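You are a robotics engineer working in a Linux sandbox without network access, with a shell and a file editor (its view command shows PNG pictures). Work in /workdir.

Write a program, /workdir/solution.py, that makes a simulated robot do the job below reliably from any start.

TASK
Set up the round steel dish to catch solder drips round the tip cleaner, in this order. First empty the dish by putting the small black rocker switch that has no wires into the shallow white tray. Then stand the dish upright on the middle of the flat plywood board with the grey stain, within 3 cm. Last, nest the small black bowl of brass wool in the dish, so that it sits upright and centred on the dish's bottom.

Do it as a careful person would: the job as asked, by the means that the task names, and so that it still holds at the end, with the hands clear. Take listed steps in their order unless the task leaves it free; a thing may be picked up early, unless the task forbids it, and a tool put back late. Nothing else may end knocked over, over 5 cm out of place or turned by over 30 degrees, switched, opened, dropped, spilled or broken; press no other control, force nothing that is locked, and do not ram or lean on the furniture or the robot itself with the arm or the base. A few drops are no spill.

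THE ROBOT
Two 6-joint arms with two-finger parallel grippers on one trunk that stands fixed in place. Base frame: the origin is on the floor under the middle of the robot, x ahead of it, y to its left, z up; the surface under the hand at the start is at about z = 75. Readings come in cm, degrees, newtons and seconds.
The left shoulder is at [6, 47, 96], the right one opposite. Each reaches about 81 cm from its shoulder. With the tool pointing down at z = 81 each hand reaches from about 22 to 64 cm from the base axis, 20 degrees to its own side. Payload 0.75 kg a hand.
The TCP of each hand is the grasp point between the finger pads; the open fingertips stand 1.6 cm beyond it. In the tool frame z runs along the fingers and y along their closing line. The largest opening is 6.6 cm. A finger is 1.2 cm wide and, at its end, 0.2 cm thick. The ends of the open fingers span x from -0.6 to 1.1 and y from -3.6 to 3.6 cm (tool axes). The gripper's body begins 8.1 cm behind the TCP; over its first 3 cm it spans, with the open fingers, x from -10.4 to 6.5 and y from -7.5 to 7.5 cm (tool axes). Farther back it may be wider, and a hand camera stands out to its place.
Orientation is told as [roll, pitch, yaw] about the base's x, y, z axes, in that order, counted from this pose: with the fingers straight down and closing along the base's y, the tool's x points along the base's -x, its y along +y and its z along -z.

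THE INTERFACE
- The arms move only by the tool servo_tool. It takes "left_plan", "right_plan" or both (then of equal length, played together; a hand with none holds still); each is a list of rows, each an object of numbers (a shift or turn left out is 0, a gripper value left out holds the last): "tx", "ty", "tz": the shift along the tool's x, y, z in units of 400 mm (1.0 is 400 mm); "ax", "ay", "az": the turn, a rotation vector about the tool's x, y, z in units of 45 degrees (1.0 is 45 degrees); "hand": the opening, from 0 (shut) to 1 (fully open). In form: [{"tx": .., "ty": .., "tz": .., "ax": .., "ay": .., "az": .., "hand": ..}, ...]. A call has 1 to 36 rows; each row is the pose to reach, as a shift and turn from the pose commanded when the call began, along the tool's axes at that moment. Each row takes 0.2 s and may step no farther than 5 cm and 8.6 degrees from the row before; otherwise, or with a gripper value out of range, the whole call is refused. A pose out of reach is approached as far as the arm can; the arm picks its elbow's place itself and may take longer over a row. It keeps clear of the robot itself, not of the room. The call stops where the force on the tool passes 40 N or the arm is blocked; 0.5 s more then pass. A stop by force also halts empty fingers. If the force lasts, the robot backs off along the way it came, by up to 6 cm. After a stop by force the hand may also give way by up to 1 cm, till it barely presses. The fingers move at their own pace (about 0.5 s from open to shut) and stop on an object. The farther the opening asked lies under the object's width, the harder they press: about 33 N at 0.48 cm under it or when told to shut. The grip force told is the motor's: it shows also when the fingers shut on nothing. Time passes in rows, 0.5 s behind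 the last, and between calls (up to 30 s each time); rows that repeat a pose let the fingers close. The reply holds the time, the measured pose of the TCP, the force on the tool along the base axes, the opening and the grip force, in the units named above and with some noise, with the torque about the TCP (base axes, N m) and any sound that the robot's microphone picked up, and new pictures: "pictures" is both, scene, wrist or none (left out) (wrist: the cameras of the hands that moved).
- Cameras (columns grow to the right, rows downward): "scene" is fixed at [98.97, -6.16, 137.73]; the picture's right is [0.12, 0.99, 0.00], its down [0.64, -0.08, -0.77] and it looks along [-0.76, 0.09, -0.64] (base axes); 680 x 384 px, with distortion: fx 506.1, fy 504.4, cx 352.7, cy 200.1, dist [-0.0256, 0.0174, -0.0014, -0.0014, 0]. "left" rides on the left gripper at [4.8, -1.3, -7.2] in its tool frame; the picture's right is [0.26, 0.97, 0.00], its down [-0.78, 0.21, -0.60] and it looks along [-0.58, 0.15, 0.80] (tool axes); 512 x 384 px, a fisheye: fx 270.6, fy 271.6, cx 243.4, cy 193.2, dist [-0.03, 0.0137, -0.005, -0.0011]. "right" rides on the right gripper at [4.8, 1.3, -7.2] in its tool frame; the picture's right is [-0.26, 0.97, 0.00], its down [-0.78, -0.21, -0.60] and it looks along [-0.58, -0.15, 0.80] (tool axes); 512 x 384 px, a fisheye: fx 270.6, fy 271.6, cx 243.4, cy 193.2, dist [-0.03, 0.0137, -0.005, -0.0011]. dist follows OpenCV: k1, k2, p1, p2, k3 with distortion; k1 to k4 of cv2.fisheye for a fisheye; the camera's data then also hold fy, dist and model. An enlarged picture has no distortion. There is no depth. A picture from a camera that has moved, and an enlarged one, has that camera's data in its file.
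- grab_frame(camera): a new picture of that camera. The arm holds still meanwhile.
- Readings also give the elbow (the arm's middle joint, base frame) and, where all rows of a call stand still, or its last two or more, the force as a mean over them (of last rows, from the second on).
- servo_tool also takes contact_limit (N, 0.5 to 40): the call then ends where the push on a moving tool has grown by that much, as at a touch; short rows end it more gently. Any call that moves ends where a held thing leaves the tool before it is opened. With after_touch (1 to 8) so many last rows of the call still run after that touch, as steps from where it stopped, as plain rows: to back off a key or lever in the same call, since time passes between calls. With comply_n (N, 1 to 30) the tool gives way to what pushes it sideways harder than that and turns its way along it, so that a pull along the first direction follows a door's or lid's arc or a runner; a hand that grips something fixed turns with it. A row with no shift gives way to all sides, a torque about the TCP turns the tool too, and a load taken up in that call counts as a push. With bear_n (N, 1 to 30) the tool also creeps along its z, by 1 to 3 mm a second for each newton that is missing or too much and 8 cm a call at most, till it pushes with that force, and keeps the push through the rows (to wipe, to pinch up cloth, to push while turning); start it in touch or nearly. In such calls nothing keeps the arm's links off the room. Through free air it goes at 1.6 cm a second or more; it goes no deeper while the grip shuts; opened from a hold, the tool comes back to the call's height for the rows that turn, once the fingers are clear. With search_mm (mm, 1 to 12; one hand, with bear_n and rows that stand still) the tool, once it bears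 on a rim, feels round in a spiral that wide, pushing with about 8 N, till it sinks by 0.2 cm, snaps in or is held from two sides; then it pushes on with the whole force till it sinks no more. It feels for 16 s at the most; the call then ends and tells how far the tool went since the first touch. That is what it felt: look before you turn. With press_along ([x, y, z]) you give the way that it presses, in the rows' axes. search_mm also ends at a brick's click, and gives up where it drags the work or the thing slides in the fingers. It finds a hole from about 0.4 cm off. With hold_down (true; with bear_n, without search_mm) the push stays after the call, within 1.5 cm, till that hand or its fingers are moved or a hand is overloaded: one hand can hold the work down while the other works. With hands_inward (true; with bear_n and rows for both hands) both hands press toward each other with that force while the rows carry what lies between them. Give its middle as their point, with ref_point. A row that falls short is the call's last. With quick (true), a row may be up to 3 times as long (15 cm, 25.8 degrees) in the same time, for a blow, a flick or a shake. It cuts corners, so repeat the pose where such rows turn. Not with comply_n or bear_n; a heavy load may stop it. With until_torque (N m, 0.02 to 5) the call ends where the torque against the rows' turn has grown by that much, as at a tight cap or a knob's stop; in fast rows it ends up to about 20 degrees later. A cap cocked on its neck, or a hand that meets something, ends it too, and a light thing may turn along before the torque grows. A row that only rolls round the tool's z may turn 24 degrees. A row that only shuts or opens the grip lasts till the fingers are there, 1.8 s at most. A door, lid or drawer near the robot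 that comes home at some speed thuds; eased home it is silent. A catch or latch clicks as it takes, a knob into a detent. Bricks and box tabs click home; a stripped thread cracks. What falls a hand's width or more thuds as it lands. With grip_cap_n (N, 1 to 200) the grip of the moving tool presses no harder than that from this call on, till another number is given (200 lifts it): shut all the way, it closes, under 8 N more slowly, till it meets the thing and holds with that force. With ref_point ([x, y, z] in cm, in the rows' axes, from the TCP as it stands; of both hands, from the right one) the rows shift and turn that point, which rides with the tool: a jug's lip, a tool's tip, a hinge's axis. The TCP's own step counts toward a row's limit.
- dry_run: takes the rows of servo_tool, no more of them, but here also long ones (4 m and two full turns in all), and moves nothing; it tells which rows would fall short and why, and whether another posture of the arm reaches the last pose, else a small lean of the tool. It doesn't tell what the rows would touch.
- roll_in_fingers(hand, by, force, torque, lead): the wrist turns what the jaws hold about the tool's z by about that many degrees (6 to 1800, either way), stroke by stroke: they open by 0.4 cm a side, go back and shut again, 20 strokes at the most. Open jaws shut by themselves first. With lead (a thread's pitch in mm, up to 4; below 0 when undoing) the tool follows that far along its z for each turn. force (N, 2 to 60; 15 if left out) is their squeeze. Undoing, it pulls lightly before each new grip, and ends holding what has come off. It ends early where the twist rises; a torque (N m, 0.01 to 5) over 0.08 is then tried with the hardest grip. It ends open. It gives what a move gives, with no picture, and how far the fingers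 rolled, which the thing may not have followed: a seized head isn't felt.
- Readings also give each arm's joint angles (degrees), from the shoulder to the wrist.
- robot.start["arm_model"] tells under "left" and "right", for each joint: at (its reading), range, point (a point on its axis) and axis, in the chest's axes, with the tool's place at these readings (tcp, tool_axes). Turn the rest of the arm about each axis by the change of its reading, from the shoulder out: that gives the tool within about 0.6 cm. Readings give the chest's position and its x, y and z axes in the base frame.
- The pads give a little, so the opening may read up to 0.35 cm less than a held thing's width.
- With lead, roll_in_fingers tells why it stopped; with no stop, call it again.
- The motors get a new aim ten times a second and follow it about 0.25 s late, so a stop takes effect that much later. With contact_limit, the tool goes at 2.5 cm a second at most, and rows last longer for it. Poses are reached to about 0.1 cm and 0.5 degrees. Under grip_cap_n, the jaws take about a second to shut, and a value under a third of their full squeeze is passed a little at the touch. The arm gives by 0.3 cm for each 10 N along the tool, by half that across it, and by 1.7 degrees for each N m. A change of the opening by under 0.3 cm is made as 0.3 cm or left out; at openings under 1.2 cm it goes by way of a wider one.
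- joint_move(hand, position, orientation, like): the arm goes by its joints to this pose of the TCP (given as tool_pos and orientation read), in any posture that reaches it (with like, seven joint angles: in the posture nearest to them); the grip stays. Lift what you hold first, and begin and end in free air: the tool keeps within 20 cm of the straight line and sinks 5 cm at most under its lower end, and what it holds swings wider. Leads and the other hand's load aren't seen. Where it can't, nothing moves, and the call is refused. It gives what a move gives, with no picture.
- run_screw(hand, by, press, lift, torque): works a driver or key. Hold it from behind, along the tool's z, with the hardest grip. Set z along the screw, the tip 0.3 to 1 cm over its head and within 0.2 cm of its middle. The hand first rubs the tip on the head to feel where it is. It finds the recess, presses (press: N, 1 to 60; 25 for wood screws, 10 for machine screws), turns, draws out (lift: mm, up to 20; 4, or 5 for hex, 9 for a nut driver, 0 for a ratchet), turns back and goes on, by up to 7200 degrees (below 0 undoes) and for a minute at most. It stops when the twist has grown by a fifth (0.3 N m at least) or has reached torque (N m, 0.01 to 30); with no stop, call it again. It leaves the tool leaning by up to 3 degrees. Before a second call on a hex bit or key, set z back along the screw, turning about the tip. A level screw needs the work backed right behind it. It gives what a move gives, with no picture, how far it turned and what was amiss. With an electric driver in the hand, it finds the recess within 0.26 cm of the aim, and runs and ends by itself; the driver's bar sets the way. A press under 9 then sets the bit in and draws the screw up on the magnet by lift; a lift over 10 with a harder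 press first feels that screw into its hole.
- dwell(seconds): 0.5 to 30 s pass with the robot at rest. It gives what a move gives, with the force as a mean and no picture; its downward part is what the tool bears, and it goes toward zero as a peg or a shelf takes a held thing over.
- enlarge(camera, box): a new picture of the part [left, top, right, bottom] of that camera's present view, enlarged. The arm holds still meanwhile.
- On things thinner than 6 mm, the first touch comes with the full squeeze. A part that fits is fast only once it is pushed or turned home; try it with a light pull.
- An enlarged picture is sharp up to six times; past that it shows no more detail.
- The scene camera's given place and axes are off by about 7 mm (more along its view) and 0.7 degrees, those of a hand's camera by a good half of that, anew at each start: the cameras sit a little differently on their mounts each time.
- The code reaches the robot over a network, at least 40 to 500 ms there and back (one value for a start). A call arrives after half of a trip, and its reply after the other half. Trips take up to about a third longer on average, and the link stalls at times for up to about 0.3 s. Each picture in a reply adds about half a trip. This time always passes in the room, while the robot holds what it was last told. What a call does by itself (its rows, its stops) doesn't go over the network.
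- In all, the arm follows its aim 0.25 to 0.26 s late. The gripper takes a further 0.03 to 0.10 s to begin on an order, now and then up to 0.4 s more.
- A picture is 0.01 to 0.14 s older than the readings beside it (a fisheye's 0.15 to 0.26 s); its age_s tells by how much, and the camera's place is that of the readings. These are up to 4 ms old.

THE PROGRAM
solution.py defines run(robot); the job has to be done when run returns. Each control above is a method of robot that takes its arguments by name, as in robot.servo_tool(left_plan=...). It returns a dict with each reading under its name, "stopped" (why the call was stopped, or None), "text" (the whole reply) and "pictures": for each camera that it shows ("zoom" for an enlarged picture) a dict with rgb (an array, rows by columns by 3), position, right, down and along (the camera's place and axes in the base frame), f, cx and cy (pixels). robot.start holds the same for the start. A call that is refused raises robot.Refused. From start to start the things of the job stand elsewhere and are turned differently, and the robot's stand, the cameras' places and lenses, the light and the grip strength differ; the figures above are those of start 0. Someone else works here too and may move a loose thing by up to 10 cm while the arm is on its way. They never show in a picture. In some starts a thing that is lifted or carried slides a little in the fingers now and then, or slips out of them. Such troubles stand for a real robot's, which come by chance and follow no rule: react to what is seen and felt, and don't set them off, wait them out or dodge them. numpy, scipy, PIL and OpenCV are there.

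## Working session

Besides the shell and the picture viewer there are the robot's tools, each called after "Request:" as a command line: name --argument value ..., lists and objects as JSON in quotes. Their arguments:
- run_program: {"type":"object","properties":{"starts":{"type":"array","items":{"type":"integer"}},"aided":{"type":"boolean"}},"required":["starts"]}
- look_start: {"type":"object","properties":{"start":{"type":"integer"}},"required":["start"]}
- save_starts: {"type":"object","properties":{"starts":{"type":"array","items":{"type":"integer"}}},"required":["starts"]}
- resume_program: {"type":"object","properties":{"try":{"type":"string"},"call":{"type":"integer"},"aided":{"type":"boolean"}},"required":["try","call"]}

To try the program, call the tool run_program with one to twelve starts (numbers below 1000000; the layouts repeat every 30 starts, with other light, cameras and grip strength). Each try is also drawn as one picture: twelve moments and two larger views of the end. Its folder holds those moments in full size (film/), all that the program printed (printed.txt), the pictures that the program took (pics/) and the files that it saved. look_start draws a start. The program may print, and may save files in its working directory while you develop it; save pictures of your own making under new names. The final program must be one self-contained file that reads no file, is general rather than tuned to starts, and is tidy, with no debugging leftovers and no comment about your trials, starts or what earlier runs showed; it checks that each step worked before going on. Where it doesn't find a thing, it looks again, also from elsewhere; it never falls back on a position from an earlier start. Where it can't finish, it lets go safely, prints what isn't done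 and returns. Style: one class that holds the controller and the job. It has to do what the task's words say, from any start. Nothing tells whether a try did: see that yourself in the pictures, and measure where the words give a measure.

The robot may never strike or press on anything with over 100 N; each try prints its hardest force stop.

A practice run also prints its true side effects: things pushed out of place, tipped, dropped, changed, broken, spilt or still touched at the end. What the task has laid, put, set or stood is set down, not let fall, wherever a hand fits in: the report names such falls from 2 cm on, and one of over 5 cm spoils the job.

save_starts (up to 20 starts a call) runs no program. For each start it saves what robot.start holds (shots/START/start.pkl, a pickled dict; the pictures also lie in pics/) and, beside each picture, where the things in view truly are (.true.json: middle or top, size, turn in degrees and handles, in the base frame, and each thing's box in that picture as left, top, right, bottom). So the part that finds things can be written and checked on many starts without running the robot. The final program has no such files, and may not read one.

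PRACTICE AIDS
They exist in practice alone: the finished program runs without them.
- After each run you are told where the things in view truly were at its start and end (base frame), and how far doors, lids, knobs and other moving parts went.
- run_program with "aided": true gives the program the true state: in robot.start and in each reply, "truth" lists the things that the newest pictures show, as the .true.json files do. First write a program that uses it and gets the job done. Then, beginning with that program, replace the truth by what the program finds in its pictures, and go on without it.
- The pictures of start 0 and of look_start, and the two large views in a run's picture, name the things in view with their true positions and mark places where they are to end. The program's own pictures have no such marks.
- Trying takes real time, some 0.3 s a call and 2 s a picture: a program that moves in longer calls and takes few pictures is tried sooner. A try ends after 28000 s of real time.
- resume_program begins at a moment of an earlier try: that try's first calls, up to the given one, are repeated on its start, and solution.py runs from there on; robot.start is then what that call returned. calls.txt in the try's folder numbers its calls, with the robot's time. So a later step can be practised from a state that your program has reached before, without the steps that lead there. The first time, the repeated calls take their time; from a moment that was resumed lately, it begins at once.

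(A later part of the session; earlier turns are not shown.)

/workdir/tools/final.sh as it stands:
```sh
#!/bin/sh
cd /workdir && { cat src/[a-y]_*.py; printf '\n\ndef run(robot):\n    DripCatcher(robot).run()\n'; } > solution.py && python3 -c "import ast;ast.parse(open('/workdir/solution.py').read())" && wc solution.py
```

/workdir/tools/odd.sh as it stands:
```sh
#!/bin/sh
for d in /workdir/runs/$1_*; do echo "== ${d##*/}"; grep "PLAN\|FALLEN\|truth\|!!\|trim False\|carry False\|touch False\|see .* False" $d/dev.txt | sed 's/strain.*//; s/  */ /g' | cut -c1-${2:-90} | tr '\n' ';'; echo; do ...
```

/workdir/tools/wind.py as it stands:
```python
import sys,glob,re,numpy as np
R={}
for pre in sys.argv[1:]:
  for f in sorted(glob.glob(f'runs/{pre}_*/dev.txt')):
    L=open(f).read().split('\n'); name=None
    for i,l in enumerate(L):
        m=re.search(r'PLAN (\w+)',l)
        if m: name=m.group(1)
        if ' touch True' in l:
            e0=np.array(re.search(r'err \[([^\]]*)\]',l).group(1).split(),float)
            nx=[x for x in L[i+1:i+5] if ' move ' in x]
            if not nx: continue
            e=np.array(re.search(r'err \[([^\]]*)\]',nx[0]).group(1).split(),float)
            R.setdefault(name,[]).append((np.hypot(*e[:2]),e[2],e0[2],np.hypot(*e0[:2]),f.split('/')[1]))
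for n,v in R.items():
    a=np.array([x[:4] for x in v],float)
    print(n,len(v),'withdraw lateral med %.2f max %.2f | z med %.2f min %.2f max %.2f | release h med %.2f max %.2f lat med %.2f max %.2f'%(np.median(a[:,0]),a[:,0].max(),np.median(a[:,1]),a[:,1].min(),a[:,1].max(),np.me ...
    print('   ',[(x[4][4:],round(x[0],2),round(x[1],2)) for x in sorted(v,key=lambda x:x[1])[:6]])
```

Request:
run_program --starts '[108,73,78,70,77,100,118,105,74,69,62,93]' --aided true

```text
start 108: the program ran to its end; ended at 229 s after 144 calls; force stops 0; side effects: none; picture: runs/043_start108/film.png
truly, at the start (base frame, cm): spare rocker switch middle [53.0, 5.0, 76.5], turned -90.0 degrees; sleeve tray top [30.0, 15.4, 75.4], turned 119.0 degrees; steel dish middle [53.0, 5.0, 77.0], turned -90.0 degrees; plywood offcut middle [35.3, -9.9, 75.9], turned -76.0 degrees; brass wool tip cleaner middle [55.4, -16.2, 76.4], turned -102.0 degrees; sleeve tray middle [30.0, 15.4, 75.8], turned 119.0 degrees; spare switch rocker middle [53.0, 5.0, 77.6], turned to -8.0 degrees (shut -8.0, open 8.0); wooden stick middle [31.0, 36.0, 75.2], turned -76.0 degrees; sponge middle [66.0, -14.0, 76.6]; tape measure middle [66.0, 8.0, 78.3], turned -80.0 degrees; wax tin middle [66.0, -3.0, 76.0], turned -90.0 degrees; pliers handle middle [36.8, 49.0, 75.5], turned to 41.0 degrees (shut 0.0, open 44.0)
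truly, at the end (base frame, cm): spare rocker switch middle [29.5, 15.7, 76.5], turned -90.0 degrees; sleeve tray top [30.0, 15.4, 75.4], turned 119.0 degrees; steel dish middle [35.3, -10.0, 78.8], turned -106.0 degrees; plywood offcut middle [35.3, -9.9, 75.9], turned -76.0 degrees; brass wool tip cleaner middle [35.4, -9.9, 78.6], turned -87.0 degrees; wooden stick middle [31.0, 36.0, 75.2], turned -76.0 degrees; spare switch rocker middle [29.5, 15.7, 77.6], turned to -8.0 degrees (shut -8.0, open 8.0); sleeve tray middle [30.0, 15.4, 75.8], turned 119.0 degrees; pliers handle middle [36.8, 49.0, 75.5], turned to 41.0 degrees (shut 0.0, open 44.0); flat-nose pliers middle [37.4, 55.1, 75.6], turned -90.0 degrees; soldering iron rest middle [55.0, 43.0, 77.7], turned -86.0 degrees; wired rocker switch middle [24.8, 62.8, 75.9], turned -36.0 degrees; hinged desk lid middle [45.0, -53.0, 72.9], turned to -0.0 degrees (shut 0.0, open 80.0)
truly, parts that move: spare switch rocker turns from -8 (shut) to 8 (open) degrees: -8 at the start, -8 to -8 on the way, -8 at the end; pliers handle turns from 0 (shut) to 44 (open) degrees: 41 at the start, 41 to 41 on the way, 41 at the end; wired switch rocker turns from -8 (shut) to 8 (open) degrees: -8 at the start, -8 to -8 on the way, -8 at the end; hinged desk lid turns from 0 (shut) to 80 (open) degrees: -0 at the start, -0 to -0 on the way, -0 at the end
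switch to tray: done
dish to board: done
bowl to dish: done
TRUE dish-board 0.10 bowl-dish 0.14 switch-tray 0.58 tilts [0, 0, 0] calls 144 pics 49

start 73: the program ran to its end; ended at 226 s after 131 calls; force stops 0; side effects: none; picture: runs/043_start73/film.png
truly, at the start (base frame, cm): spare rocker switch middle [58.0, 5.0, 76.5], turned -90.0 degrees; sleeve tray top [40.6, 18.3, 75.4], turned 3.0 degrees; steel dish middle [58.0, 5.0, 77.0], turned -90.0 degrees; plywood offcut middle [38.8, -6.9, 75.9], turned -176.0 degrees; brass wool tip cleaner middle [60.1, -9.8, 76.4], turned -156.0 degrees; sleeve tray middle [40.6, 18.3, 75.8], turned 3.0 degrees; spare switch rocker middle [58.0, 5.0, 77.6], turned to -8.0 degrees (shut -8.0, open 8.0); wooden stick middle [36.0, 36.0, 75.2], turned -76.0 degrees; tape measure middle [71.0, 8.0, 78.3], turned -80.0 degrees; pliers handle middle [41.8, 49.0, 75.5], turned to 41.0 degrees (shut 0.0, open 44.0); soldering iron rest middle [60.0, 42.9, 77.7], turned -86.0 degrees; sponge middle [71.0, -14.0, 76.6]; wax tin middle [71.0, -3.0, 76.0], turned -90.0 degrees; light bar middle [70.5, 34.5, 75.5], turned -90.0 degrees
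truly, at the end (base frame, cm): spare rocker switch middle [40.4, 18.2, 76.5], turned -8.0 degrees; sleeve tray top [40.8, 18.1, 75.4], turned 3.0 degrees; steel dish middle [38.8, -7.1, 78.8], turned -123.0 degrees; plywood offcut middle [38.8, -6.9, 75.9], turned -176.0 degrees; brass wool tip cleaner middle [39.0, -7.0, 78.6], turned -148.0 degrees; wooden stick middle [36.0, 36.0, 75.2], turned -76.0 degrees; spare switch rocker middle [40.4, 18.2, 77.6], turned to -8.0 degrees (shut -8.0, open 8.0); sleeve tray middle [40.8, 18.1, 75.8], turned 3.0 degrees; pliers handle middle [41.8, 49.0, 75.5], turned to 41.0 degrees (shut 0.0, open 44.0); flat-nose pliers middle [42.4, 55.1, 75.6], turned -90.0 degrees; wired rocker switch middle [29.8, 62.8, 75.9], turned -36.0 degrees; hinged desk lid middle [50.0, -53.0, 72.9], turned to -0.0 degrees (shut 0.0, open 80.0); switch wire middle [33.5, 65.6, 75.5]
truly, parts that move: spare switch rocker turns from -8 (shut) to 8 (open) degrees: -8 at the start, -8 to -8 on the way, -8 at the end; pliers handle turns from 0 (shut) to 44 (open) degrees: 41 at the start, 41 to 41 on the way, 41 at the end; wired switch rocker turns from -8 (shut) to 8 (open) degrees: -8 at the start, -8 to -8 on the way, -8 at the end; hinged desk lid turns from 0 (shut) to 80 (open) degrees: -0 at the start, -0 to -0 on the way, -0 at the end
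switch to tray: done
dish to board: done
bowl to dish: done
TRUE dish-board 0.20 bowl-dish 0.22 switch-tray 0.41 tilts [0, 0, 0] calls 131 pics 49

start 78: the program ran to its end; ended at 220 s after 129 calls; force stops 0; side effects: none; picture: runs/043_start78/film.png
truly, at the start (base frame, cm): spare rocker switch middle [53.0, 5.0, 76.5], turned -90.0 degrees; sleeve tray top [30.0, 15.4, 75.4], turned 119.0 degrees; steel dish middle [53.0, 5.0, 77.0], turned -90.0 degrees; plywood offcut middle [35.3, -9.9, 75.9], turned -76.0 degrees; brass wool tip cleaner middle [55.4, -16.2, 76.4], turned -102.0 degrees; sleeve tray middle [30.0, 15.4, 75.8], turned 119.0 degrees; spare switch rocker middle [53.0, 5.0, 77.6], turned to -8.0 degrees (shut -8.0, open 8.0); wooden stick middle [31.0, 36.0, 75.2], turned -76.0 degrees; sponge middle [66.0, -14.0, 76.6]; wax tin middle [66.0, -3.0, 76.0], turned -90.0 degrees; tape measure middle [66.0, 8.0, 78.3], turned -80.0 degrees; pliers handle middle [36.8, 49.0, 75.5], turned to 41.0 degrees (shut 0.0, open 44.0); hinged desk lid middle [45.0, -53.0, 72.9], turned to -0.0 degrees (shut 0.0, open 80.0); soldering iron rest middle [55.0, 43.0, 77.7], turned -86.0 degrees
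truly, at the end (base frame, cm): spare rocker switch middle [29.8, 15.3, 76.5], turned -90.0 degrees; sleeve tray top [30.0, 15.4, 75.4], turned 119.0 degrees; steel dish middle [35.3, -10.1, 78.8], turned -107.0 degrees; plywood offcut middle [35.3, -9.9, 75.9], turned -76.0 degrees; brass wool tip cleaner middle [35.3, -10.0, 78.6], turned -90.0 degrees; wooden stick middle [31.0, 36.0, 75.2], turned -76.0 degrees; spare switch rocker middle [29.8, 15.3, 77.6], turned to -8.0 degrees (shut -8.0, open 8.0); sleeve tray middle [30.0, 15.4, 75.8], turned 119.0 degrees; pliers handle middle [36.8, 49.0, 75.5], turned to 41.0 degrees (shut 0.0, open 44.0); flat-nose pliers middle [37.4, 55.1, 75.6], turned -90.0 degrees; soldering iron rest middle [55.0, 43.0, 77.7], turned -86.0 degrees; wired rocker switch middle [24.8, 62.8, 75.9], turned -36.0 degrees; hinged desk lid middle [45.0, -53.0, 72.9], turned to -0.0 degrees (shut 0.0, open 80.0); switch wire middle [28.5, 65.6, 75.5]; lamp return wire middle [28.3, 66.1, 75.4]; threaded heat-shrink sleeve middle [30.9, 66.1, 75.7], turned -147.0 degrees
truly, parts that move: spare switch rocker turns from -8 (shut) to 8 (open) degrees: -8 at the start, -8 to -8 on the way, -8 at the end; pliers handle turns from 0 (shut) to 44 (open) degrees: 41 at the start, 41 to 41 on the way, 41 at the end; hinged desk lid turns from 0 (shut) to 80 (open) degrees: -0 at the start, -0 to -0 on the way, -0 at the end; wired switch rocker turns from -8 (shut) to 8 (open) degrees: -8 at the start, -8 to -8 on the way, -8 at the end; lid stay tube turns from -5 (shut) to 60 (open) degrees: -0.1 at the start, -0.1 to -0.1 on the way, -0.1 at the end
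switch to tray: done
dish to board: done
bowl to dish: done
TRUE dish-board 0.20 bowl-dish 0.10 switch-tray 0.22 tilts [0, 0, 0] calls 129 pics 47

start 70: the program ran to its end; ended at 423 s after 216 calls; force stops 0; side effects: none; picture: runs/043_start70/film.png
truly, at the start (base frame, cm): spare rocker switch middle [53.0, 10.0, 76.5], turned -90.0 degrees; sleeve tray top [29.8, 27.3, 75.4], turned 91.0 degrees; steel dish middle [53.0, 10.0, 77.0], turned -90.0 degrees; plywood offcut middle [32.7, -5.8, 75.9], turned -73.0 degrees; brass wool tip cleaner middle [48.7, -3.1, 76.4], turned 168.0 degrees; sleeve tray middle [29.8, 27.3, 75.8], turned 91.0 degrees; wooden stick middle [31.0, 41.0, 75.2], turned -76.0 degrees; spare switch rocker middle [53.0, 10.0, 77.6], turned to -8.0 degrees (shut -8.0, open 8.0); sponge middle [66.0, -9.0, 76.6]; pliers handle middle [36.8, 54.0, 75.5], turned to 41.0 degrees (shut 0.0, open 44.0); wax tin middle [66.0, 2.0, 76.0], turned -90.0 degrees; soldering iron rest middle [55.0, 47.9, 77.7], turned -86.0 degrees; tape measure middle [66.0, 13.0, 78.3], turned -80.0 degrees
truly, at the end (base frame, cm): spare rocker switch middle [29.7, 27.4, 76.5], turned -126.0 degrees; sleeve tray top [29.8, 27.3, 75.4], turned 91.0 degrees; steel dish middle [32.0, -5.9, 78.8], turned -105.0 degrees; plywood offcut middle [32.7, -5.8, 75.9], turned -73.0 degrees; brass wool tip cleaner middle [32.2, -5.5, 78.6], turned -172.0 degrees; spare switch rocker middle [29.7, 27.3, 77.6], turned to -8.0 degrees (shut -8.0, open 8.0); sleeve tray middle [29.8, 27.3, 75.8], turned 91.0 degrees; wooden stick middle [31.0, 41.0, 75.2], turned -76.0 degrees; pliers handle middle [36.8, 54.0, 75.5], turned to 41.0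 degrees (shut 0.0, open 44.0); hinged desk lid middle [45.0, -48.0, 72.9], turned to -0.0 degrees (shut 0.0, open 80.0); flat-nose pliers middle [37.4, 60.1, 75.6], turned -90.0 degrees
truly, parts that move: spare switch rocker turns from -8 (shut) to 8 (open) degrees: -8 at the start, -8 to -8 on the way, -8 at the end; pliers handle turns from 0 (shut) to 44 (open) degrees: 41 at the start, 41 to 41 on the way, 41 at the end; wired switch rocker turns from -8 (shut) to 8 (open) degrees: -8 at the start, -8 to -8 on the way, -8 at the end; hinged desk lid turns from 0 (shut) to 80 (open) degrees: -0 at the start, -0 to -0 on the way, -0 at the end; lid stay tube turns from -5 (shut) to 60 (open) degrees: -0.1 at the start, -0.1 to -0.1 on the way, -0.1 at the end
   !! [110] stopped stopped in row 17 (right hand): the held thing left the tool; the commanded pose is now the measured one
   !! [166] stopped stopped in row 10 (right hand): the held thing left the tool; the commanded pose is now the measured one
switch to tray: done
dish to board: done
bowl to dish: done
TRUE dish-board 0.71 bowl-dish 0.45 switch-tray 0.14 tilts [0, 0, 0] calls 216 pics 79

start 77: the program ran to its end; ended at 208 s after 140 calls; force stops 0; side effects: none; picture: runs/043_start77/film.png
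truly, at the start (base frame, cm): spare rocker switch middle [53.0, 10.0, 76.5], turned -90.0 degrees; sleeve tray top [40.8, 20.7, 75.4], turned 94.0 degrees; steel dish middle [53.0, 10.0, 77.0], turned -90.0 degrees; plywood offcut middle [35.1, -9.8, 75.9], turned -175.0 degrees; brass wool tip cleaner middle [52.4, -7.3, 76.4], turned -101.0 degrees; sleeve tray middle [40.8, 20.7, 75.8], turned 94.0 degrees; spare switch rocker middle [53.0, 10.0, 77.6], turned to -8.0 degrees (shut -8.0, open 8.0); sponge middle [66.0, -9.0, 76.6]; wooden stick middle [31.0, 41.0, 75.2], turned -76.0 degrees; wax tin middle [66.0, 2.0, 76.0], turned -90.0 degrees; tape measure middle [66.0, 13.0, 78.3], turned -80.0 degrees
truly, at the end (base frame, cm): spare rocker switch middle [40.4, 20.7, 76.5], turned -90.0 degrees; sleeve tray top [40.8, 20.7, 75.4], turned 94.0 degrees; steel dish middle [35.0, -9.9, 78.8], turned -105.0 degrees; plywood offcut middle [35.1, -9.8, 75.9], turned -175.0 degrees; brass wool tip cleaner middle [35.1, -9.6, 78.6], turned -93.0 degrees; wooden stick middle [31.0, 41.0, 75.2], turned -76.0 degrees; spare switch rocker middle [40.4, 20.7, 77.6], turned to -8.0 degrees (shut -8.0, open 8.0); sleeve tray middle [40.8, 20.7, 75.8], turned 94.0 degrees; pliers handle middle [36.8, 54.0, 75.5], turned to 41.0 degrees (shut 0.0, open 44.0); hinged desk lid middle [45.0, -48.0, 72.9], turned to -0.0 degrees (shut 0.0, open 80.0); flat-nose pliers middle [37.4, 60.1, 75.6], turned -90.0 degrees; soldering iron rest middle [55.0, 47.9, 77.7], turned -86.0 degrees; wired rocker switch middle [24.8, 67.8, 75.9], turned -36.0 degrees
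truly, parts that move: spare switch rocker turns from -8 (shut) to 8 (open) degrees: -8 at the start, -8 to -8 on the way, -8 at the end; pliers handle turns from 0 (shut) to 44 (open) degrees: 41 at the start, 41 to 41 on the way, 41 at the end; hinged desk lid turns from 0 (shut) to 80 (open) degrees: -0 at the start, -0 to -0 on the way, -0 at the end; lid stay tube turns from -5 (shut) to 60 (open) degrees: -0.1 at the start, -0.1 to -0.1 on the way, -0.1 at the end
switch to tray: done
dish to board: done
bowl to dish: done
TRUE dish-board 0.14 bowl-dish 0.32 switch-tray 0.40 tilts [0, 0, 0] calls 140 pics 47

start 100: the program ran to its end; ended at 240 s after 137 calls; force stops 0; side effects: none; picture: runs/043_start100/film.png
truly, at the start (base frame, cm): spare rocker switch middle [53.0, 10.0, 76.5], turned -90.0 degrees; sleeve tray top [29.8, 27.3, 75.4], turned 91.0 degrees; steel dish middle [53.0, 10.0, 77.0], turned -90.0 degrees; plywood offcut middle [32.7, -5.8, 75.9], turned -73.0 degrees; brass wool tip cleaner middle [48.7, -3.1, 76.4], turned 168.0 degrees; sleeve tray middle [29.8, 27.3, 75.8], turned 91.0 degrees; spare switch rocker middle [53.0, 10.0, 77.6], turned to -8.0 degrees (shut -8.0, open 8.0); wooden stick middle [31.0, 41.0, 75.2], turned -76.0 degrees; tape measure middle [66.0, 13.0, 78.3], turned -80.0 degrees; sponge middle [66.0, -9.0, 76.6]; soldering iron rest middle [55.0, 47.9, 77.7], turned -86.0 degrees; light bar middle [65.5, 39.5, 75.5], turned -90.0 degrees; wax tin middle [66.0, 2.0, 76.0], turned -90.0 degrees; pliers handle middle [36.8, 54.0, 75.5], turned to 41.0 degrees (shut 0.0, open 44.0)
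truly, at the end (base frame, cm): spare rocker switch middle [29.6, 27.7, 76.5], turned -126.0 degrees; sleeve tray top [29.8, 27.3, 75.4], turned 91.0 degrees; steel dish middle [32.7, -5.9, 78.8], turned -113.0 degrees; plywood offcut middle [32.7, -5.8, 75.9], turned -73.0 degrees; brass wool tip cleaner middle [32.7, -5.7, 78.6], turned 169.0 degrees; spare switch rocker middle [29.6, 27.6, 77.6], turned to -8.0 degrees (shut -8.0, open 8.0); sleeve tray middle [29.8, 27.3, 75.8], turned 91.0 degrees; wooden stick middle [31.0, 41.0, 75.2], turned -76.0 degrees; pliers handle middle [36.8, 54.0, 75.5], turned to 41.0 degrees (shut 0.0, open 44.0); hinged desk lid middle [45.0, -48.0, 72.9], turned to -0.0 degrees (shut 0.0, open 80.0); flat-nose pliers middle [37.4, 60.1, 75.6], turned -90.0 degrees; soldering iron rest middle [55.0, 47.9, 77.7], turned -86.0 degrees; wired switch rocker middle [24.2, 67.1, 76.5], turned to -8.0 degrees (shut -8.0, open 8.0)
truly, parts that move: spare switch rocker turns from -8 (shut) to 8 (open) degrees: -8 at the start, -8 to -8 on the way, -8 at the end; pliers handle turns from 0 (shut) to 44 (open) degrees: 41 at the start, 41 to 41 on the way, 41 at the end; wired switch rocker turns from -8 (shut) to 8 (open) degrees: -8 at the start, -8 to -8 on the way, -8 at the end; hinged desk lid turns from 0 (shut) to 80 (open) degrees: -0 at the start, -0 to -0 on the way, -0 at the end
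switch to tray: done
dish to board: done
bowl to dish: done
TRUE dish-board 0.10 bowl-dish 0.20 switch-tray 0.45 tilts [0, 0, 0] calls 137 pics 48

start 118: the program ran to its end; ended at 253 s after 152 calls; force stops 0; side effects: none; picture: runs/043_start118/film.png
truly, at the start (base frame, cm): spare rocker switch middle [58.0, 5.0, 76.5], turned -90.0 degrees; sleeve tray top [42.8, 15.7, 75.4], turned -25.0 degrees; steel dish middle [58.0, 5.0, 77.0], turned -90.0 degrees; plywood offcut middle [38.1, -7.1, 75.9], turned 64.0 degrees; brass wool tip cleaner middle [57.3, -15.4, 76.4], turned -37.0 degrees; sleeve tray middle [42.8, 15.7, 75.8], turned -25.0 degrees; wooden stick middle [36.0, 36.0, 75.2], turned -76.0 degrees; spare switch rocker middle [58.0, 5.0, 77.6], turned to -8.0 degrees (shut -8.0, open 8.0); pliers handle middle [41.8, 49.0, 75.5], turned to 41.0 degrees (shut 0.0, open 44.0); tape measure middle [71.0, 8.0, 78.3], turned -80.0 degrees; soldering iron rest middle [60.0, 42.9, 77.7], turned -86.0 degrees; light bar middle [70.5, 34.5, 75.5], turned -90.0 degrees; wax tin middle [71.0, -3.0, 76.0], turned -90.0 degrees; flat-nose pliers middle [42.4, 55.1, 75.6], turned -90.0 degrees
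truly, at the end (base frame, cm): spare rocker switch middle [42.3, 15.4, 76.5], turned -6.0 degrees; sleeve tray top [42.8, 15.7, 75.4], turned -25.0 degrees; steel dish middle [38.1, -7.2, 78.8], turned -90.0 degrees; plywood offcut middle [38.1, -7.1, 75.9], turned 64.0 degrees; brass wool tip cleaner middle [38.1, -7.0, 78.6], turned -18.0 degrees; wooden stick middle [36.0, 36.0, 75.2], turned -76.0 degrees; spare switch rocker middle [42.3, 15.4, 77.6], turned to -8.0 degrees (shut -8.0, open 8.0); sleeve tray middle [42.8, 15.7, 75.8], turned -25.0 degrees; pliers handle middle [41.8, 49.0, 75.5], turned to 41.0 degrees (shut 0.0, open 44.0); flat-nose pliers middle [42.4, 55.1, 75.6], turned -90.0 degrees; wired switch rocker middle [29.2, 62.1, 76.5], turned to -8.0 degrees (shut -8.0, open 8.0); wired rocker switch middle [29.8, 62.8, 75.9], turned -36.0 degrees; hinged desk lid middle [50.0, -53.0, 72.9], turned to -0.0 degrees (shut 0.0, open 80.0); soldering iron rest middle [60.0, 42.9, 77.7], turned -86.0 degrees
truly, parts that move: spare switch rocker turns from -8 (shut) to 8 (open) degrees: -8 at the start, -8 to -8 on the way, -8 at the end; pliers handle turns from 0 (shut) to 44 (open) degrees: 41 at the start, 41 to 41 on the way, 41 at the end; wired switch rocker turns from -8 (shut) to 8 (open) degrees: -8 at the start, -8 to -8 on the way, -8 at the end; hinged desk lid turns from 0 (shut) to 80 (open) degrees: -0 at the start, -0 to -0 on the way, -0 at the end; lid stay tube turns from -5 (shut) to 60 (open) degrees: -0.1 at the start, -0.1 to -0.1 on the way, -0.1 at the end
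switch to tray: done
dish to board: done
bowl to dish: done
TRUE dish-board 0.10 bowl-dish 0.20 switch-tray 0.58 tilts [0, 0, 0] calls 152 pics 55

start 105: the program ran to its end; ended at 307 s after 162 calls; force stops 0; side effects: none; picture: runs/043_start105/film.png
truly, at the start (base frame, cm): spare rocker switch middle [58.0, 10.0, 76.5], turned -90.0 degrees; sleeve tray top [43.3, 20.4, 75.4], turned 98.0 degrees; steel dish middle [58.0, 10.0, 77.0], turned -90.0 degrees; plywood offcut middle [38.3, -3.8, 75.9], turned -6.0 degrees; brass wool tip cleaner middle [58.9, -11.4, 76.4], turned 167.0 degrees; spare switch rocker middle [58.0, 10.0, 77.6], turned to -8.0 degrees (shut -8.0, open 8.0); sleeve tray middle [43.3, 20.4, 75.8], turned 98.0 degrees; sponge middle [71.0, -9.0, 76.6]
truly, at the end (base frame, cm): spare rocker switch middle [43.2, 20.1, 76.5], turned -90.0 degrees; sleeve tray top [43.3, 20.4, 75.4], turned 98.0 degrees; steel dish middle [38.4, -4.0, 78.8], turned -77.0 degrees; plywood offcut middle [38.3, -3.8, 75.9], turned -6.0 degrees; brass wool tip cleaner middle [38.0, -3.6, 78.6], turned -97.0 degrees; wooden stick middle [36.0, 41.0, 75.2], turned -76.0 degrees; spare switch rocker middle [43.2, 20.1, 77.6], turned to -8.0 degrees (shut -8.0, open 8.0); sleeve tray middle [43.3, 20.4, 75.8], turned 98.0 degrees; pliers handle middle [41.8, 54.0, 75.5], turned to 41.0 degrees (shut 0.0, open 44.0); hinged desk lid middle [50.0, -48.0, 72.9], turned to -0.0 degrees (shut 0.0, open 80.0); flat-nose pliers middle [42.4, 60.1, 75.6], turned -90.0 degrees
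truly, parts that move: spare switch rocker turns from -8 (shut) to 8 (open) degrees: -8 at the start, -8 to -8 on the way, -8 at the end; pliers handle turns from 0 (shut) to 44 (open) degrees: 41 at the start, 41 to 41 on the way, 41 at the end; wired switch rocker turns from -8 (shut) to 8 (open) degrees: -8 at the start, -8 to -8 on the way, -8 at the end; hinged desk lid turns from 0 (shut) to 80 (open) degrees: -0 at the start, -0 to -0 on the way, -0 at the end; lid stay tube turns from -5 (shut) to 60 (open) degrees: -0.1 at the start, -0.1 to -0.1 on the way, -0.1 at the end
switch to tray: done
dish to board: done
bowl to dish: done
TRUE dish-board 0.22 bowl-dish 0.57 switch-tray 0.32 tilts [0, 0, 0] calls 162 pics 58

start 74: the program ran to its end; ended at 218 s after 128 calls; force stops 0; side effects: none; picture: runs/043_start74/film.png
truly, at the start (base frame, cm): spare rocker switch middle [53.0, 5.0, 76.5], turned -90.0 degrees; sleeve tray top [32.7, 21.2, 75.4], turned 117.0 degrees; steel dish middle [53.0, 5.0, 77.0], turned -90.0 degrees; plywood offcut middle [33.3, -2.6, 75.9], turned -62.0 degrees; brass wool tip cleaner middle [52.3, -14.2, 76.4], turned -41.0 degrees; sleeve tray middle [32.7, 21.2, 75.8], turned 117.0 degrees; spare switch rocker middle [53.0, 5.0, 77.6], turned to -8.0 degrees (shut -8.0, open 8.0); wooden stick middle [31.0, 36.0, 75.2], turned -76.0 degrees; sponge middle [66.0, -14.0, 76.6]; wax tin middle [66.0, -3.0, 76.0], turned -90.0 degrees
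truly, at the end (base frame, cm): spare rocker switch middle [32.0, 20.9, 76.5], turned -66.0 degrees; sleeve tray top [32.7, 21.2, 75.4], turned 117.0 degrees; steel dish middle [33.4, -2.8, 78.8], turned -148.0 degrees; plywood offcut middle [33.3, -2.6, 75.9], turned -61.0 degrees; brass wool tip cleaner middle [33.4, -2.7, 78.6], turned -17.0 degrees; spare switch rocker middle [32.0, 20.9, 77.6], turned to -8.0 degrees (shut -8.0, open 8.0); wooden stick middle [31.0, 36.0, 75.2], turned -76.0 degrees; sleeve tray middle [32.7, 21.2, 75.8], turned 117.0 degrees; pliers handle middle [36.8, 49.0, 75.5], turned to 41.0 degrees (shut 0.0, open 44.0); flat-nose pliers middle [37.4, 55.1, 75.6], turned -90.0 degrees; wired switch rocker middle [24.2, 62.1, 76.5], turned to -8.0 degrees (shut -8.0, open 8.0); wired rocker switch middle [24.8, 62.8, 75.9], turned -36.0 degrees; soldering iron rest middle [55.0, 43.0, 77.7], turned -86.0 degrees; hinged desk lid middle [45.0, -53.0, 72.9], turned to -0.0 degrees (shut 0.0, open 80.0); switch wire middle [28.5, 65.6, 75.5]; threaded heat-shrink sleeve middle [30.9, 66.1, 75.7], turned -147.0 degrees
truly, parts that move: spare switch rocker turns from -8 (shut) to 8 (open) degrees: -8 at the start, -8 to -8 on the way, -8 at the end; pliers handle turns from 0 (shut) to 44 (open) degrees: 41 at the start, 41 to 41 on the way, 41 at the end; wired switch rocker turns from -8 (shut) to 8 (open) degrees: -8 at the start, -8 to -8 on the way, -8 at the end; hinged desk lid turns from 0 (shut) to 80 (open) degrees: -0 at the start, -0 to -0 on the way, -0 at the end; lid stay tube turns from -5 (shut) to 60 (open) degrees: -0.1 at the start, -0.1 to -0.1 on the way, -0.1 at the end
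switch to tray: done
dish to board: done
bowl to dish: done
TRUE dish-board 0.22 bowl-dish 0.10 switch-tray 0.76 tilts [0, 0, 0] calls 128 pics 47

start 69: the program ran to its end; ended at 222 s after 135 calls; force stops 0; side effects: none; picture: runs/043_start69/film.png
truly, at the start (base frame, cm): spare rocker switch middle [58.0, 5.0, 76.5], turned -90.0 degrees; sleeve tray top [43.3, 18.7, 75.4], turned -62.0 degrees; steel dish middle [58.0, 5.0, 77.0], turned -90.0 degrees; plywood offcut middle [38.7, -9.0, 75.9], turned 114.0 degrees; brass wool tip cleaner middle [57.8, -17.5, 76.4], turned 2.0 degrees; sleeve tray middle [43.3, 18.7, 75.8], turned -62.0 degrees; wooden stick middle [36.0, 36.0, 75.2], turned -76.0 degrees; spare switch rocker middle [58.0, 5.0, 77.6], turned to -8.0 degrees (shut -8.0, open 8.0); pliers handle middle [41.8, 49.0, 75.5], turned to 41.0 degrees (shut 0.0, open 44.0); soldering iron rest middle [60.0, 43.0, 77.7], turned -86.0 degrees; tape measure middle [71.0, 8.0, 78.3], turned -80.0 degrees; light bar middle [70.5, 34.5, 75.5], turned -90.0 degrees; flat-nose pliers middle [42.4, 55.1, 75.6], turned -90.0 degrees
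truly, at the end (base frame, cm): spare rocker switch middle [43.0, 18.5, 76.5], turned -7.0 degrees; sleeve tray top [43.4, 18.7, 75.4], turned -62.0 degrees; steel dish middle [38.6, -9.3, 78.8], turned -101.0 degrees; plywood offcut middle [38.7, -9.0, 75.9], turned 114.0 degrees; brass wool tip cleaner middle [38.7, -9.2, 78.6], turned 22.0 degrees; wooden stick middle [36.0, 36.0, 75.2], turned -76.0 degrees; spare switch rocker middle [43.0, 18.5, 77.6], turned to -8.0 degrees (shut -8.0, open 8.0); sleeve tray middle [43.4, 18.7, 75.8], turned -62.0 degrees; pliers handle middle [41.8, 49.0, 75.5], turned to 41.0 degrees (shut 0.0, open 44.0); flat-nose pliers middle [42.4, 55.1, 75.6], turned -90.0 degrees; hinged desk lid middle [50.0, -53.0, 72.9], turned to -0.0 degrees (shut 0.0, open 80.0)
truly, parts that move: spare switch rocker turns from -8 (shut) to 8 (open) degrees: -8 at the start, -8 to -8 on the way, -8 at the end; pliers handle turns from 0 (shut) to 44 (open) degrees: 41 at the start, 41 to 41 on the way, 41 at the end; wired switch rocker turns from -8 (shut) to 8 (open) degrees: -8 at the start, -8 to -8 on the way, -8 at the end; hinged desk lid turns from 0 (shut) to 80 (open) degrees: -0 at the start, -0 to -0 on the way, -0 at the end; lid stay tube turns from -5 (shut) to 60 (open) degrees: -0.1 at the start, -0.1 to -0.1 on the way, -0.1 at the end
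switch to tray: done
dish to board: done
bowl to dish: done
TRUE dish-board 0.32 bowl-dish 0.14 switch-tray 0.45 tilts [0, 0, 0] calls 135 pics 48

start 62: the program ran to its end; ended at 224 s after 140 calls; force stops 0; side effects: none; picture: runs/043_start62/film.png
truly, at the start (base frame, cm): spare rocker switch middle [53.0, 10.0, 76.5], turned -90.0 degrees; sleeve tray top [36.0, 22.1, 75.4], turned 108.0 degrees; steel dish middle [53.0, 10.0, 77.0], turned -90.0 degrees; plywood offcut middle [33.2, -4.5, 75.9], turned 120.0 degrees; brass wool tip cleaner middle [51.9, -7.1, 76.4], turned -174.0 degrees; sleeve tray middle [36.0, 22.1, 75.8], turned 108.0 degrees; wooden stick middle [31.0, 41.0, 75.2], turned -76.0 degrees; spare switch rocker middle [53.0, 10.0, 77.6], turned to -8.0 degrees (shut -8.0, open 8.0)
truly, at the end (base frame, cm): spare rocker switch middle [36.1, 22.0, 76.5], turned -91.0 degrees; sleeve tray top [36.0, 22.1, 75.4], turned 108.0 degrees; steel dish middle [33.2, -4.7, 78.8], turned -120.0 degrees; plywood offcut middle [33.2, -4.5, 75.9], turned 120.0 degrees; brass wool tip cleaner middle [33.4, -4.3, 78.6], turned -168.0 degrees; spare switch rocker middle [36.1, 22.0, 77.6], turned to -8.0 degrees (shut -8.0, open 8.0); wooden stick middle [31.0, 41.0, 75.2], turned -76.0 degrees; sleeve tray middle [36.0, 22.1, 75.8], turned 108.0 degrees; pliers handle middle [36.8, 54.0, 75.5], turned to 41.0 degrees (shut 0.0, open 44.0); hinged desk lid middle [45.0, -48.0, 72.9], turned to -0.0 degrees (shut 0.0, open 80.0); flat-nose pliers middle [37.4, 60.1, 75.6], turned -90.0 degrees; soldering iron rest middle [55.0, 47.9, 77.7], turned -86.0 degrees
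truly, parts that move: spare switch rocker turns from -8 (shut) to 8 (open) degrees: -8 at the start, -8 to -8 on the way, -8 at the end; pliers handle turns from 0 (shut) to 44 (open) degrees: 41 at the start, 41 to 41 on the way, 41 at the end; hinged desk lid turns from 0 (shut) to 80 (open) degrees: -0 at the start, -0 to -0 on the way, -0 at the end; lid stay tube turns from -5 (shut) to 60 (open) degrees: -0.1 at the start, -0.1 to -0.1 on the way, -0.1 at the end
switch to tray: done
dish to board: done
bowl to dish: done
TRUE dish-board 0.20 bowl-dish 0.45 switch-tray 0.14 tilts [0, 0, 0] calls 140 pics 47

start 93: the program ran to its end; ended at 193 s after 130 calls; force stops 0; side effects: none; picture: runs/043_start93/film.png
truly, at the start (base frame, cm): spare rocker switch middle [53.0, 0.0, 76.5], turned -90.0 degrees; sleeve tray top [34.9, 10.5, 75.4], turned -98.0 degrees; steel dish middle [53.0, 0.0, 77.0], turned -90.0 degrees; plywood offcut middle [35.2, -15.1, 75.9], turned -94.0 degrees; brass wool tip cleaner middle [54.3, -13.6, 76.4], turned -38.0 degrees; sleeve tray middle [34.9, 10.5, 75.8], turned -98.0 degrees; spare switch rocker middle [53.0, 0.0, 77.6], turned to -8.0 degrees (shut -8.0, open 8.0); wooden stick middle [31.0, 31.0, 75.2], turned -76.0 degrees; tape measure middle [66.0, 3.0, 78.3], turned -80.0 degrees; pliers handle middle [36.8, 44.0, 75.5], turned to 41.0 degrees (shut 0.0, open 44.0)
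truly, at the end (base frame, cm): spare rocker switch middle [34.7, 10.4, 76.5], turned -77.0 degrees; sleeve tray top [34.9, 10.5, 75.4], turned -98.0 degrees; steel dish middle [35.4, -15.5, 78.8], turned -67.0 degrees; plywood offcut middle [35.2, -15.1, 75.9], turned -94.0 degrees; brass wool tip cleaner middle [35.5, -15.5, 78.6], turned -21.0 degrees; wooden stick middle [31.0, 31.0, 75.2], turned -76.0 degrees; spare switch rocker middle [34.7, 10.4, 77.6], turned to -8.0 degrees (shut -8.0, open 8.0); sleeve tray middle [34.9, 10.5, 75.8], turned -98.0 degrees; soldering iron rest middle [55.0, 37.9, 77.7], turned -86.0 degrees; hinged desk lid middle [45.0, -58.0, 72.9], turned to -0.0 degrees (shut 0.0, open 80.0)
truly, parts that move: spare switch rocker turns from -8 (shut) to 8 (open) degrees: -8 at the start, -8 to -8 on the way, -8 at the end; pliers handle turns from 0 (shut) to 44 (open) degrees: 41 at the start, 41 to 41 on the way, 41 at the end; wired switch rocker turns from -8 (shut) to 8 (open) degrees: -8 at the start, -8 to -8 on the way, -8 at the end; hinged desk lid turns from 0 (shut) to 80 (open) degrees: -0 at the start, -0 to -0 on the way, -0 at the end
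switch to tray: done
dish to board: done
bowl to dish: done
TRUE dish-board 0.45 bowl-dish 0.10 switch-tray 0.22 tilts [0, 0, 0] calls 130 pics 47
```

```bash
cd /workdir && sh tools/final.sh; wc solution.py; python3 tools/wind.py 043 | tail -20; sh tools/odd.sh 043 | tail -30; ls
```

```text
 1218  7880 64469 solution.py
 1218  7880 64469 solution.py
switch 12 withdraw lateral med 0.18 max 0.47 | z med 0.01 min -0.39 max 0.22 | release h med 0.06 max 0.35 lat med 0.16 max 0.34
    [('start73', np.float64(0.15), np.float64(-0.39)), ('start69', np.float64(0.19), np.float64(-0.3)), ('start118', np.float64(0.47), np.float64(-0.25)), ('start70', np.float64(0.35), np.float64(-0.13)), ('start100', np.float64(0.41), np.float64(-0.01)), ('start77', np.float64(0.17), np.float64(-0.01))]
dish 12 withdraw lateral med 0.11 max 0.32 | z med 0.14 min -0.14 max 0.34 | release h med 0.12 max 0.57 lat med 0.14 max 0.26
    [('start93', np.float64(0.2), np.float64(-0.14)), ('start118', np.float64(0.08), np.float64(-0.08)), ('start73', np.float64(0.08), np.float64(-0.06)), ('start78', np.float64(0.11), np.float64(-0.03)), ('start62', np.float64(0.06), np.float64(0.1)), ('start105', np.float64(0.03), np.float64(0.13))]
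bowl 12 withdraw lateral med 0.11 max 0.30 | z med -0.20 min -0.43 max 0.14 | release h med 0.17 max 0.91 lat med 0.15 max 0.34
    [('start93', np.float64(0.28), np.float64(-0.43)), ('start77', np.float64(0.3), np.float64(-0.35)), ('start105', np.float64(0.25), np.float64(-0.34)), ('start69', np.float64(0.17), np.float64(-0.25)), ('start118', np.float64(0.29), np.float64(-0.24)), ('start62', np.float64(0.04), np.float64(-0.22))]
== 043_start100
 [29|12] PLAN switch left q 0 lean 12 ; ## truth switch [29.6, 27.3, 79.3] -> [29.6, 27.7, 76.5] tilt 0; [63|22] PLAN dish left q 0 lean 12 ; ## truth dish [33.0, -5.7, 80.0] -> [32.6, -5.9, 78.8] tilt 0; [101|34] PLAN bowl right q 0 lean 16 ; ## truth bowl [32.8, -6.1, 83.3] -> [32.7, -5.7, 78.6] tilt 0;
== 043_start105
 [29|12] PLAN switch left q 0 lean 20 ; ## truth switch [42.8, 20.3, 79.0] -> [43.2, 20.1, 76.5] tilt 0; [61|22] PLAN dish left q 0 lean 12 ; ## truth dish [38.2, -3.6, 79.8] -> [38.3, -4.1, 78.8] tilt 0; [98|33] PLAN bowl right q 0 lean 20 ; ## truth bowl [58.9, -11.4, 76.4] -> [60.2, -3.2, 76.4] tilt 0; [106|35] see right bowl False 0.00/1.00 0.00/0.72; [115|39] FALLEN True [59.92 -2.76 75.05] tilt 0 [ 0. -0.] off [-0.28 0.44 0.05] true tilt; [115|39] PLAN bowl right q 0 lean 40 ; ## truth bowl [39.1, -3.9, 84.5] -> [38.0, -3.6, 78.6] tilt 0; [146|47] see right board False 0.36/0.79 0.44/0.77 0.44/0.77; [154|51] FALLEN True [37.63 -3.13 77.66] tilt 0 [0. 0.] off [-0.37 0.47 0.46] true tilt 0; [154|51] PLAN bowl right q 0 lean 4 ;
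== 043_start108
 [29|12] PLAN switch left q 0 lean 16 ; ## truth switch [29.5, 15.5, 79.0] -> [29.5, 15.7, 76.5] tilt 0; [58|22] PLAN dish left q 0 lean 12 ; ## truth dish [35.0, -9.9, 80.2] -> [35.2, -10.0, 78.8] tilt 0; [102|35] PLAN bowl right q 0 lean 12 ; ## truth bowl [35.8, -9.9, 83.7] -> [35.4, -9.9, 78.6] tilt 0;
== 043_start118
 [29|12] PLAN switch left q 0 lean 28 ; ## truth switch [42.4, 15.2, 79.0] -> [42.3, 15.4, 76.5] tilt 0; [60|23] PLAN dish left q 0 lean 16 ; ## truth dish [38.3, -7.0, 79.6] -> [38.1, -7.3, 78.8] tilt 0; [93|34] PLAN bowl right q 0 lean 12 ; [106|36] trim False 6 err [-0.08 -0.12 -0.78 -0.23 0.55 -0.12] q [32. 53. 57. -2. 58. 6.]; [116|41] FALLEN True [ 57.24 -14.8 75.5 ] tilt 0 [-0. -0.] off [-0.06 0.6 0.5 ] true tilt; [116|41] PLAN bowl right q 0 lean 12 ; ## truth bowl [38.8, -7.1, 84.0] -> [38.1, -7.0, 78.6] tilt 0;
== 043_start62
 [29|12] PLAN switch left q 0 lean 12 ; ## truth switch [36.0, 21.9, 79.2] -> [36.1, 22.0, 76.5] tilt 0; [63|22] PLAN dish left q 0 lean 12 ; ## truth dish [33.3, -4.4, 79.4] -> [33.2, -4.7, 78.8] tilt 0; [100|33] PLAN bowl right q 0 lean 12 ; ## truth bowl [33.4, -4.4, 83.7] -> [33.4, -4.3, 78.6] tilt 0;
== 043_start69
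 [29|12] PLAN switch left q 0 lean 28 ; ## truth switch [43.4, 18.0, 79.3] -> [43.0, 18.5, 76.5] tilt 0; [61|23] PLAN dish left q 0 lean 19 ; ## truth dish [38.5, -8.9, 80.0] -> [38.6, -9.3, 78.8] tilt 0; [94|34] PLAN bowl right q 0 lean 12 ; ## truth bowl [39.1, -9.3, 83.7] -> [38.7, -9.2, 78.6] tilt 0;
== 043_start70
 [29|12] PLAN switch left q 0 lean 12 ; ## truth switch [29.9, 27.4, 79.1] -> [29.7, 27.4, 76.5] tilt 0; [56|22] PLAN dish left q 0 lean 12 ; ## truth dish [32.8, -5.5, 79.6] -> [32.7, -6.0, 78.8] tilt 0; [94|33] PLAN bowl right q 0 lean 16 ; [112|39] carry False [33.42 -5.54 81.7 ] err [ 2.65 0.39 5.11 0.39 -0.47 -1.51] q [54. 28; ## truth dish [32.7, -6.0, 78.8] -> [32.0, -5.9, 78.8] tilt 0; ## truth bowl [48.6, -3.3, 77.2] -> [58.4, -6.5, 76.4] tilt 0; [120|43] FALLEN False [35.82 -5.36 77.29] tilt 0 [0. 0.] off [-22.58 1.14 2.29] true tilt; [127|46] FALLEN False [35.82 -5.36 77.29] tilt 0 [0. 0.] off [-22.58 1.14 2.29] true tilt; [134|49] FALLEN False [35.82 -5.36 77.29] tilt 0 [0. 0.] off [-22.58 1.14 2.29] true tilt; [141|52] FALLEN False [35.82 -5.36 77.29] tilt 0 [0. 0.] off [-22.58 1.14 2.29] true tilt; [148|55] FALLEN True [59.03 -6.13 75.23] tilt 0 [-0. 0.] off [0.63 0.37 0.23] true tilt 0; [148|55] PLAN bowl right q 0 lean 28 ; [169|61] carry False [33.25 -5.76 80.46] err [ 18.81 -2.38 5.16 0.24 -0.36 -31.77] q [40.; ## truth bowl [58.6, -6.6, 78.4] -> [56.5, -7.0, 76.4] tilt 0; [177|65] FALLEN True [57.02 -6.71 75.11] tilt 0 [-0. 0.] off [0.52 0.29 0.11] true tilt 0; [177|65] PLAN bowl right q 0 lean 24 ; ## truth bowl [33.0, -5.9, 83.0] -> [32.2, -5.5, 78.6] tilt 0;
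== 043_start73
 [29|12] PLAN switch left q 0 lean 28 ; ## truth switch [40.4, 17.8, 79.2] -> [40.4, 18.2, 76.5] tilt 0; ## truth tray [40.6, 18.3, 75.8] -> [40.8, 18.1, 75.8] tilt 0; [57|22] PLAN dish left q 0 lean 19 ; ## truth dish [39.0, -7.0, 80.6] -> [38.8, -7.1, 78.8] tilt 0; [93|35] PLAN bowl right q 0 lean 24 ; ## truth bowl [39.2, -7.0, 83.8] -> [39.0, -7.0, 78.6] tilt 0;
== 043_start74
 [29|12] PLAN switch left q 0 lean 20 ; ## truth switch [32.1, 20.9, 79.0] -> [32.0, 20.9, 76.5] tilt 0; [59|22] PLAN dish left q 0 lean 12 ; ## truth dish [33.5, -2.8, 79.8] -> [33.4, -2.8, 78.8] tilt 0; [90|33] PLAN bowl right q 0 lean 8 ; ## truth bowl [33.6, -2.4, 83.7] -> [33.4, -2.7, 78.6] tilt 0;
== 043_start77
 [29|12] PLAN switch left q 0 lean 16 ; ## truth switch [40.6, 20.6, 79.0] -> [40.4, 20.7, 76.5] tilt 0; [65|22] PLAN dish left q 0 lean 12 ; ## truth dish [35.2, -9.2, 79.8] -> [35.0, -9.9, 78.8] tilt 0; [106|33] PLAN bowl right q 0 lean 16 ; ## truth bowl [35.8, -9.9, 83.6] -> [35.1, -9.6, 78.6] tilt 0;
== 043_start78
 [29|12] PLAN switch left q 0 lean 16 ; ## truth switch [29.5, 15.4, 78.9] -> [29.8, 15.3, 76.5] tilt 0; [62|22] PLAN dish left q 0 lean 12 ; ## truth dish [35.2, -9.6, 80.2] -> [35.3, -10.1, 78.8] tilt 0; [95|33] PLAN bowl right q 0 lean 12 ; ## truth bowl [35.8, -10.1, 83.5] -> [35.3, -10.0, 78.6] tilt 0;
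== 043_start93
 [29|12] PLAN switch right q 0 lean 28 ; ## truth switch [35.0, 9.8, 78.8] -> [34.7, 10.4, 76.5] tilt 0; [62|22] PLAN dish right q 0 lean 16 ; ## truth dish [35.3, -15.4, 80.2] -> [35.4, -15.5, 78.8] tilt 0; [93|33] PLAN bowl right q 0 lean 8 ; ## truth bowl [35.6, -15.6, 83.3] -> [35.5, -15.5, 78.6] tilt 0;
__pycache__
keep
pics
runs
shots
solution.py
src
src_old1
src_old2
src_old3
start0
tools
view
```

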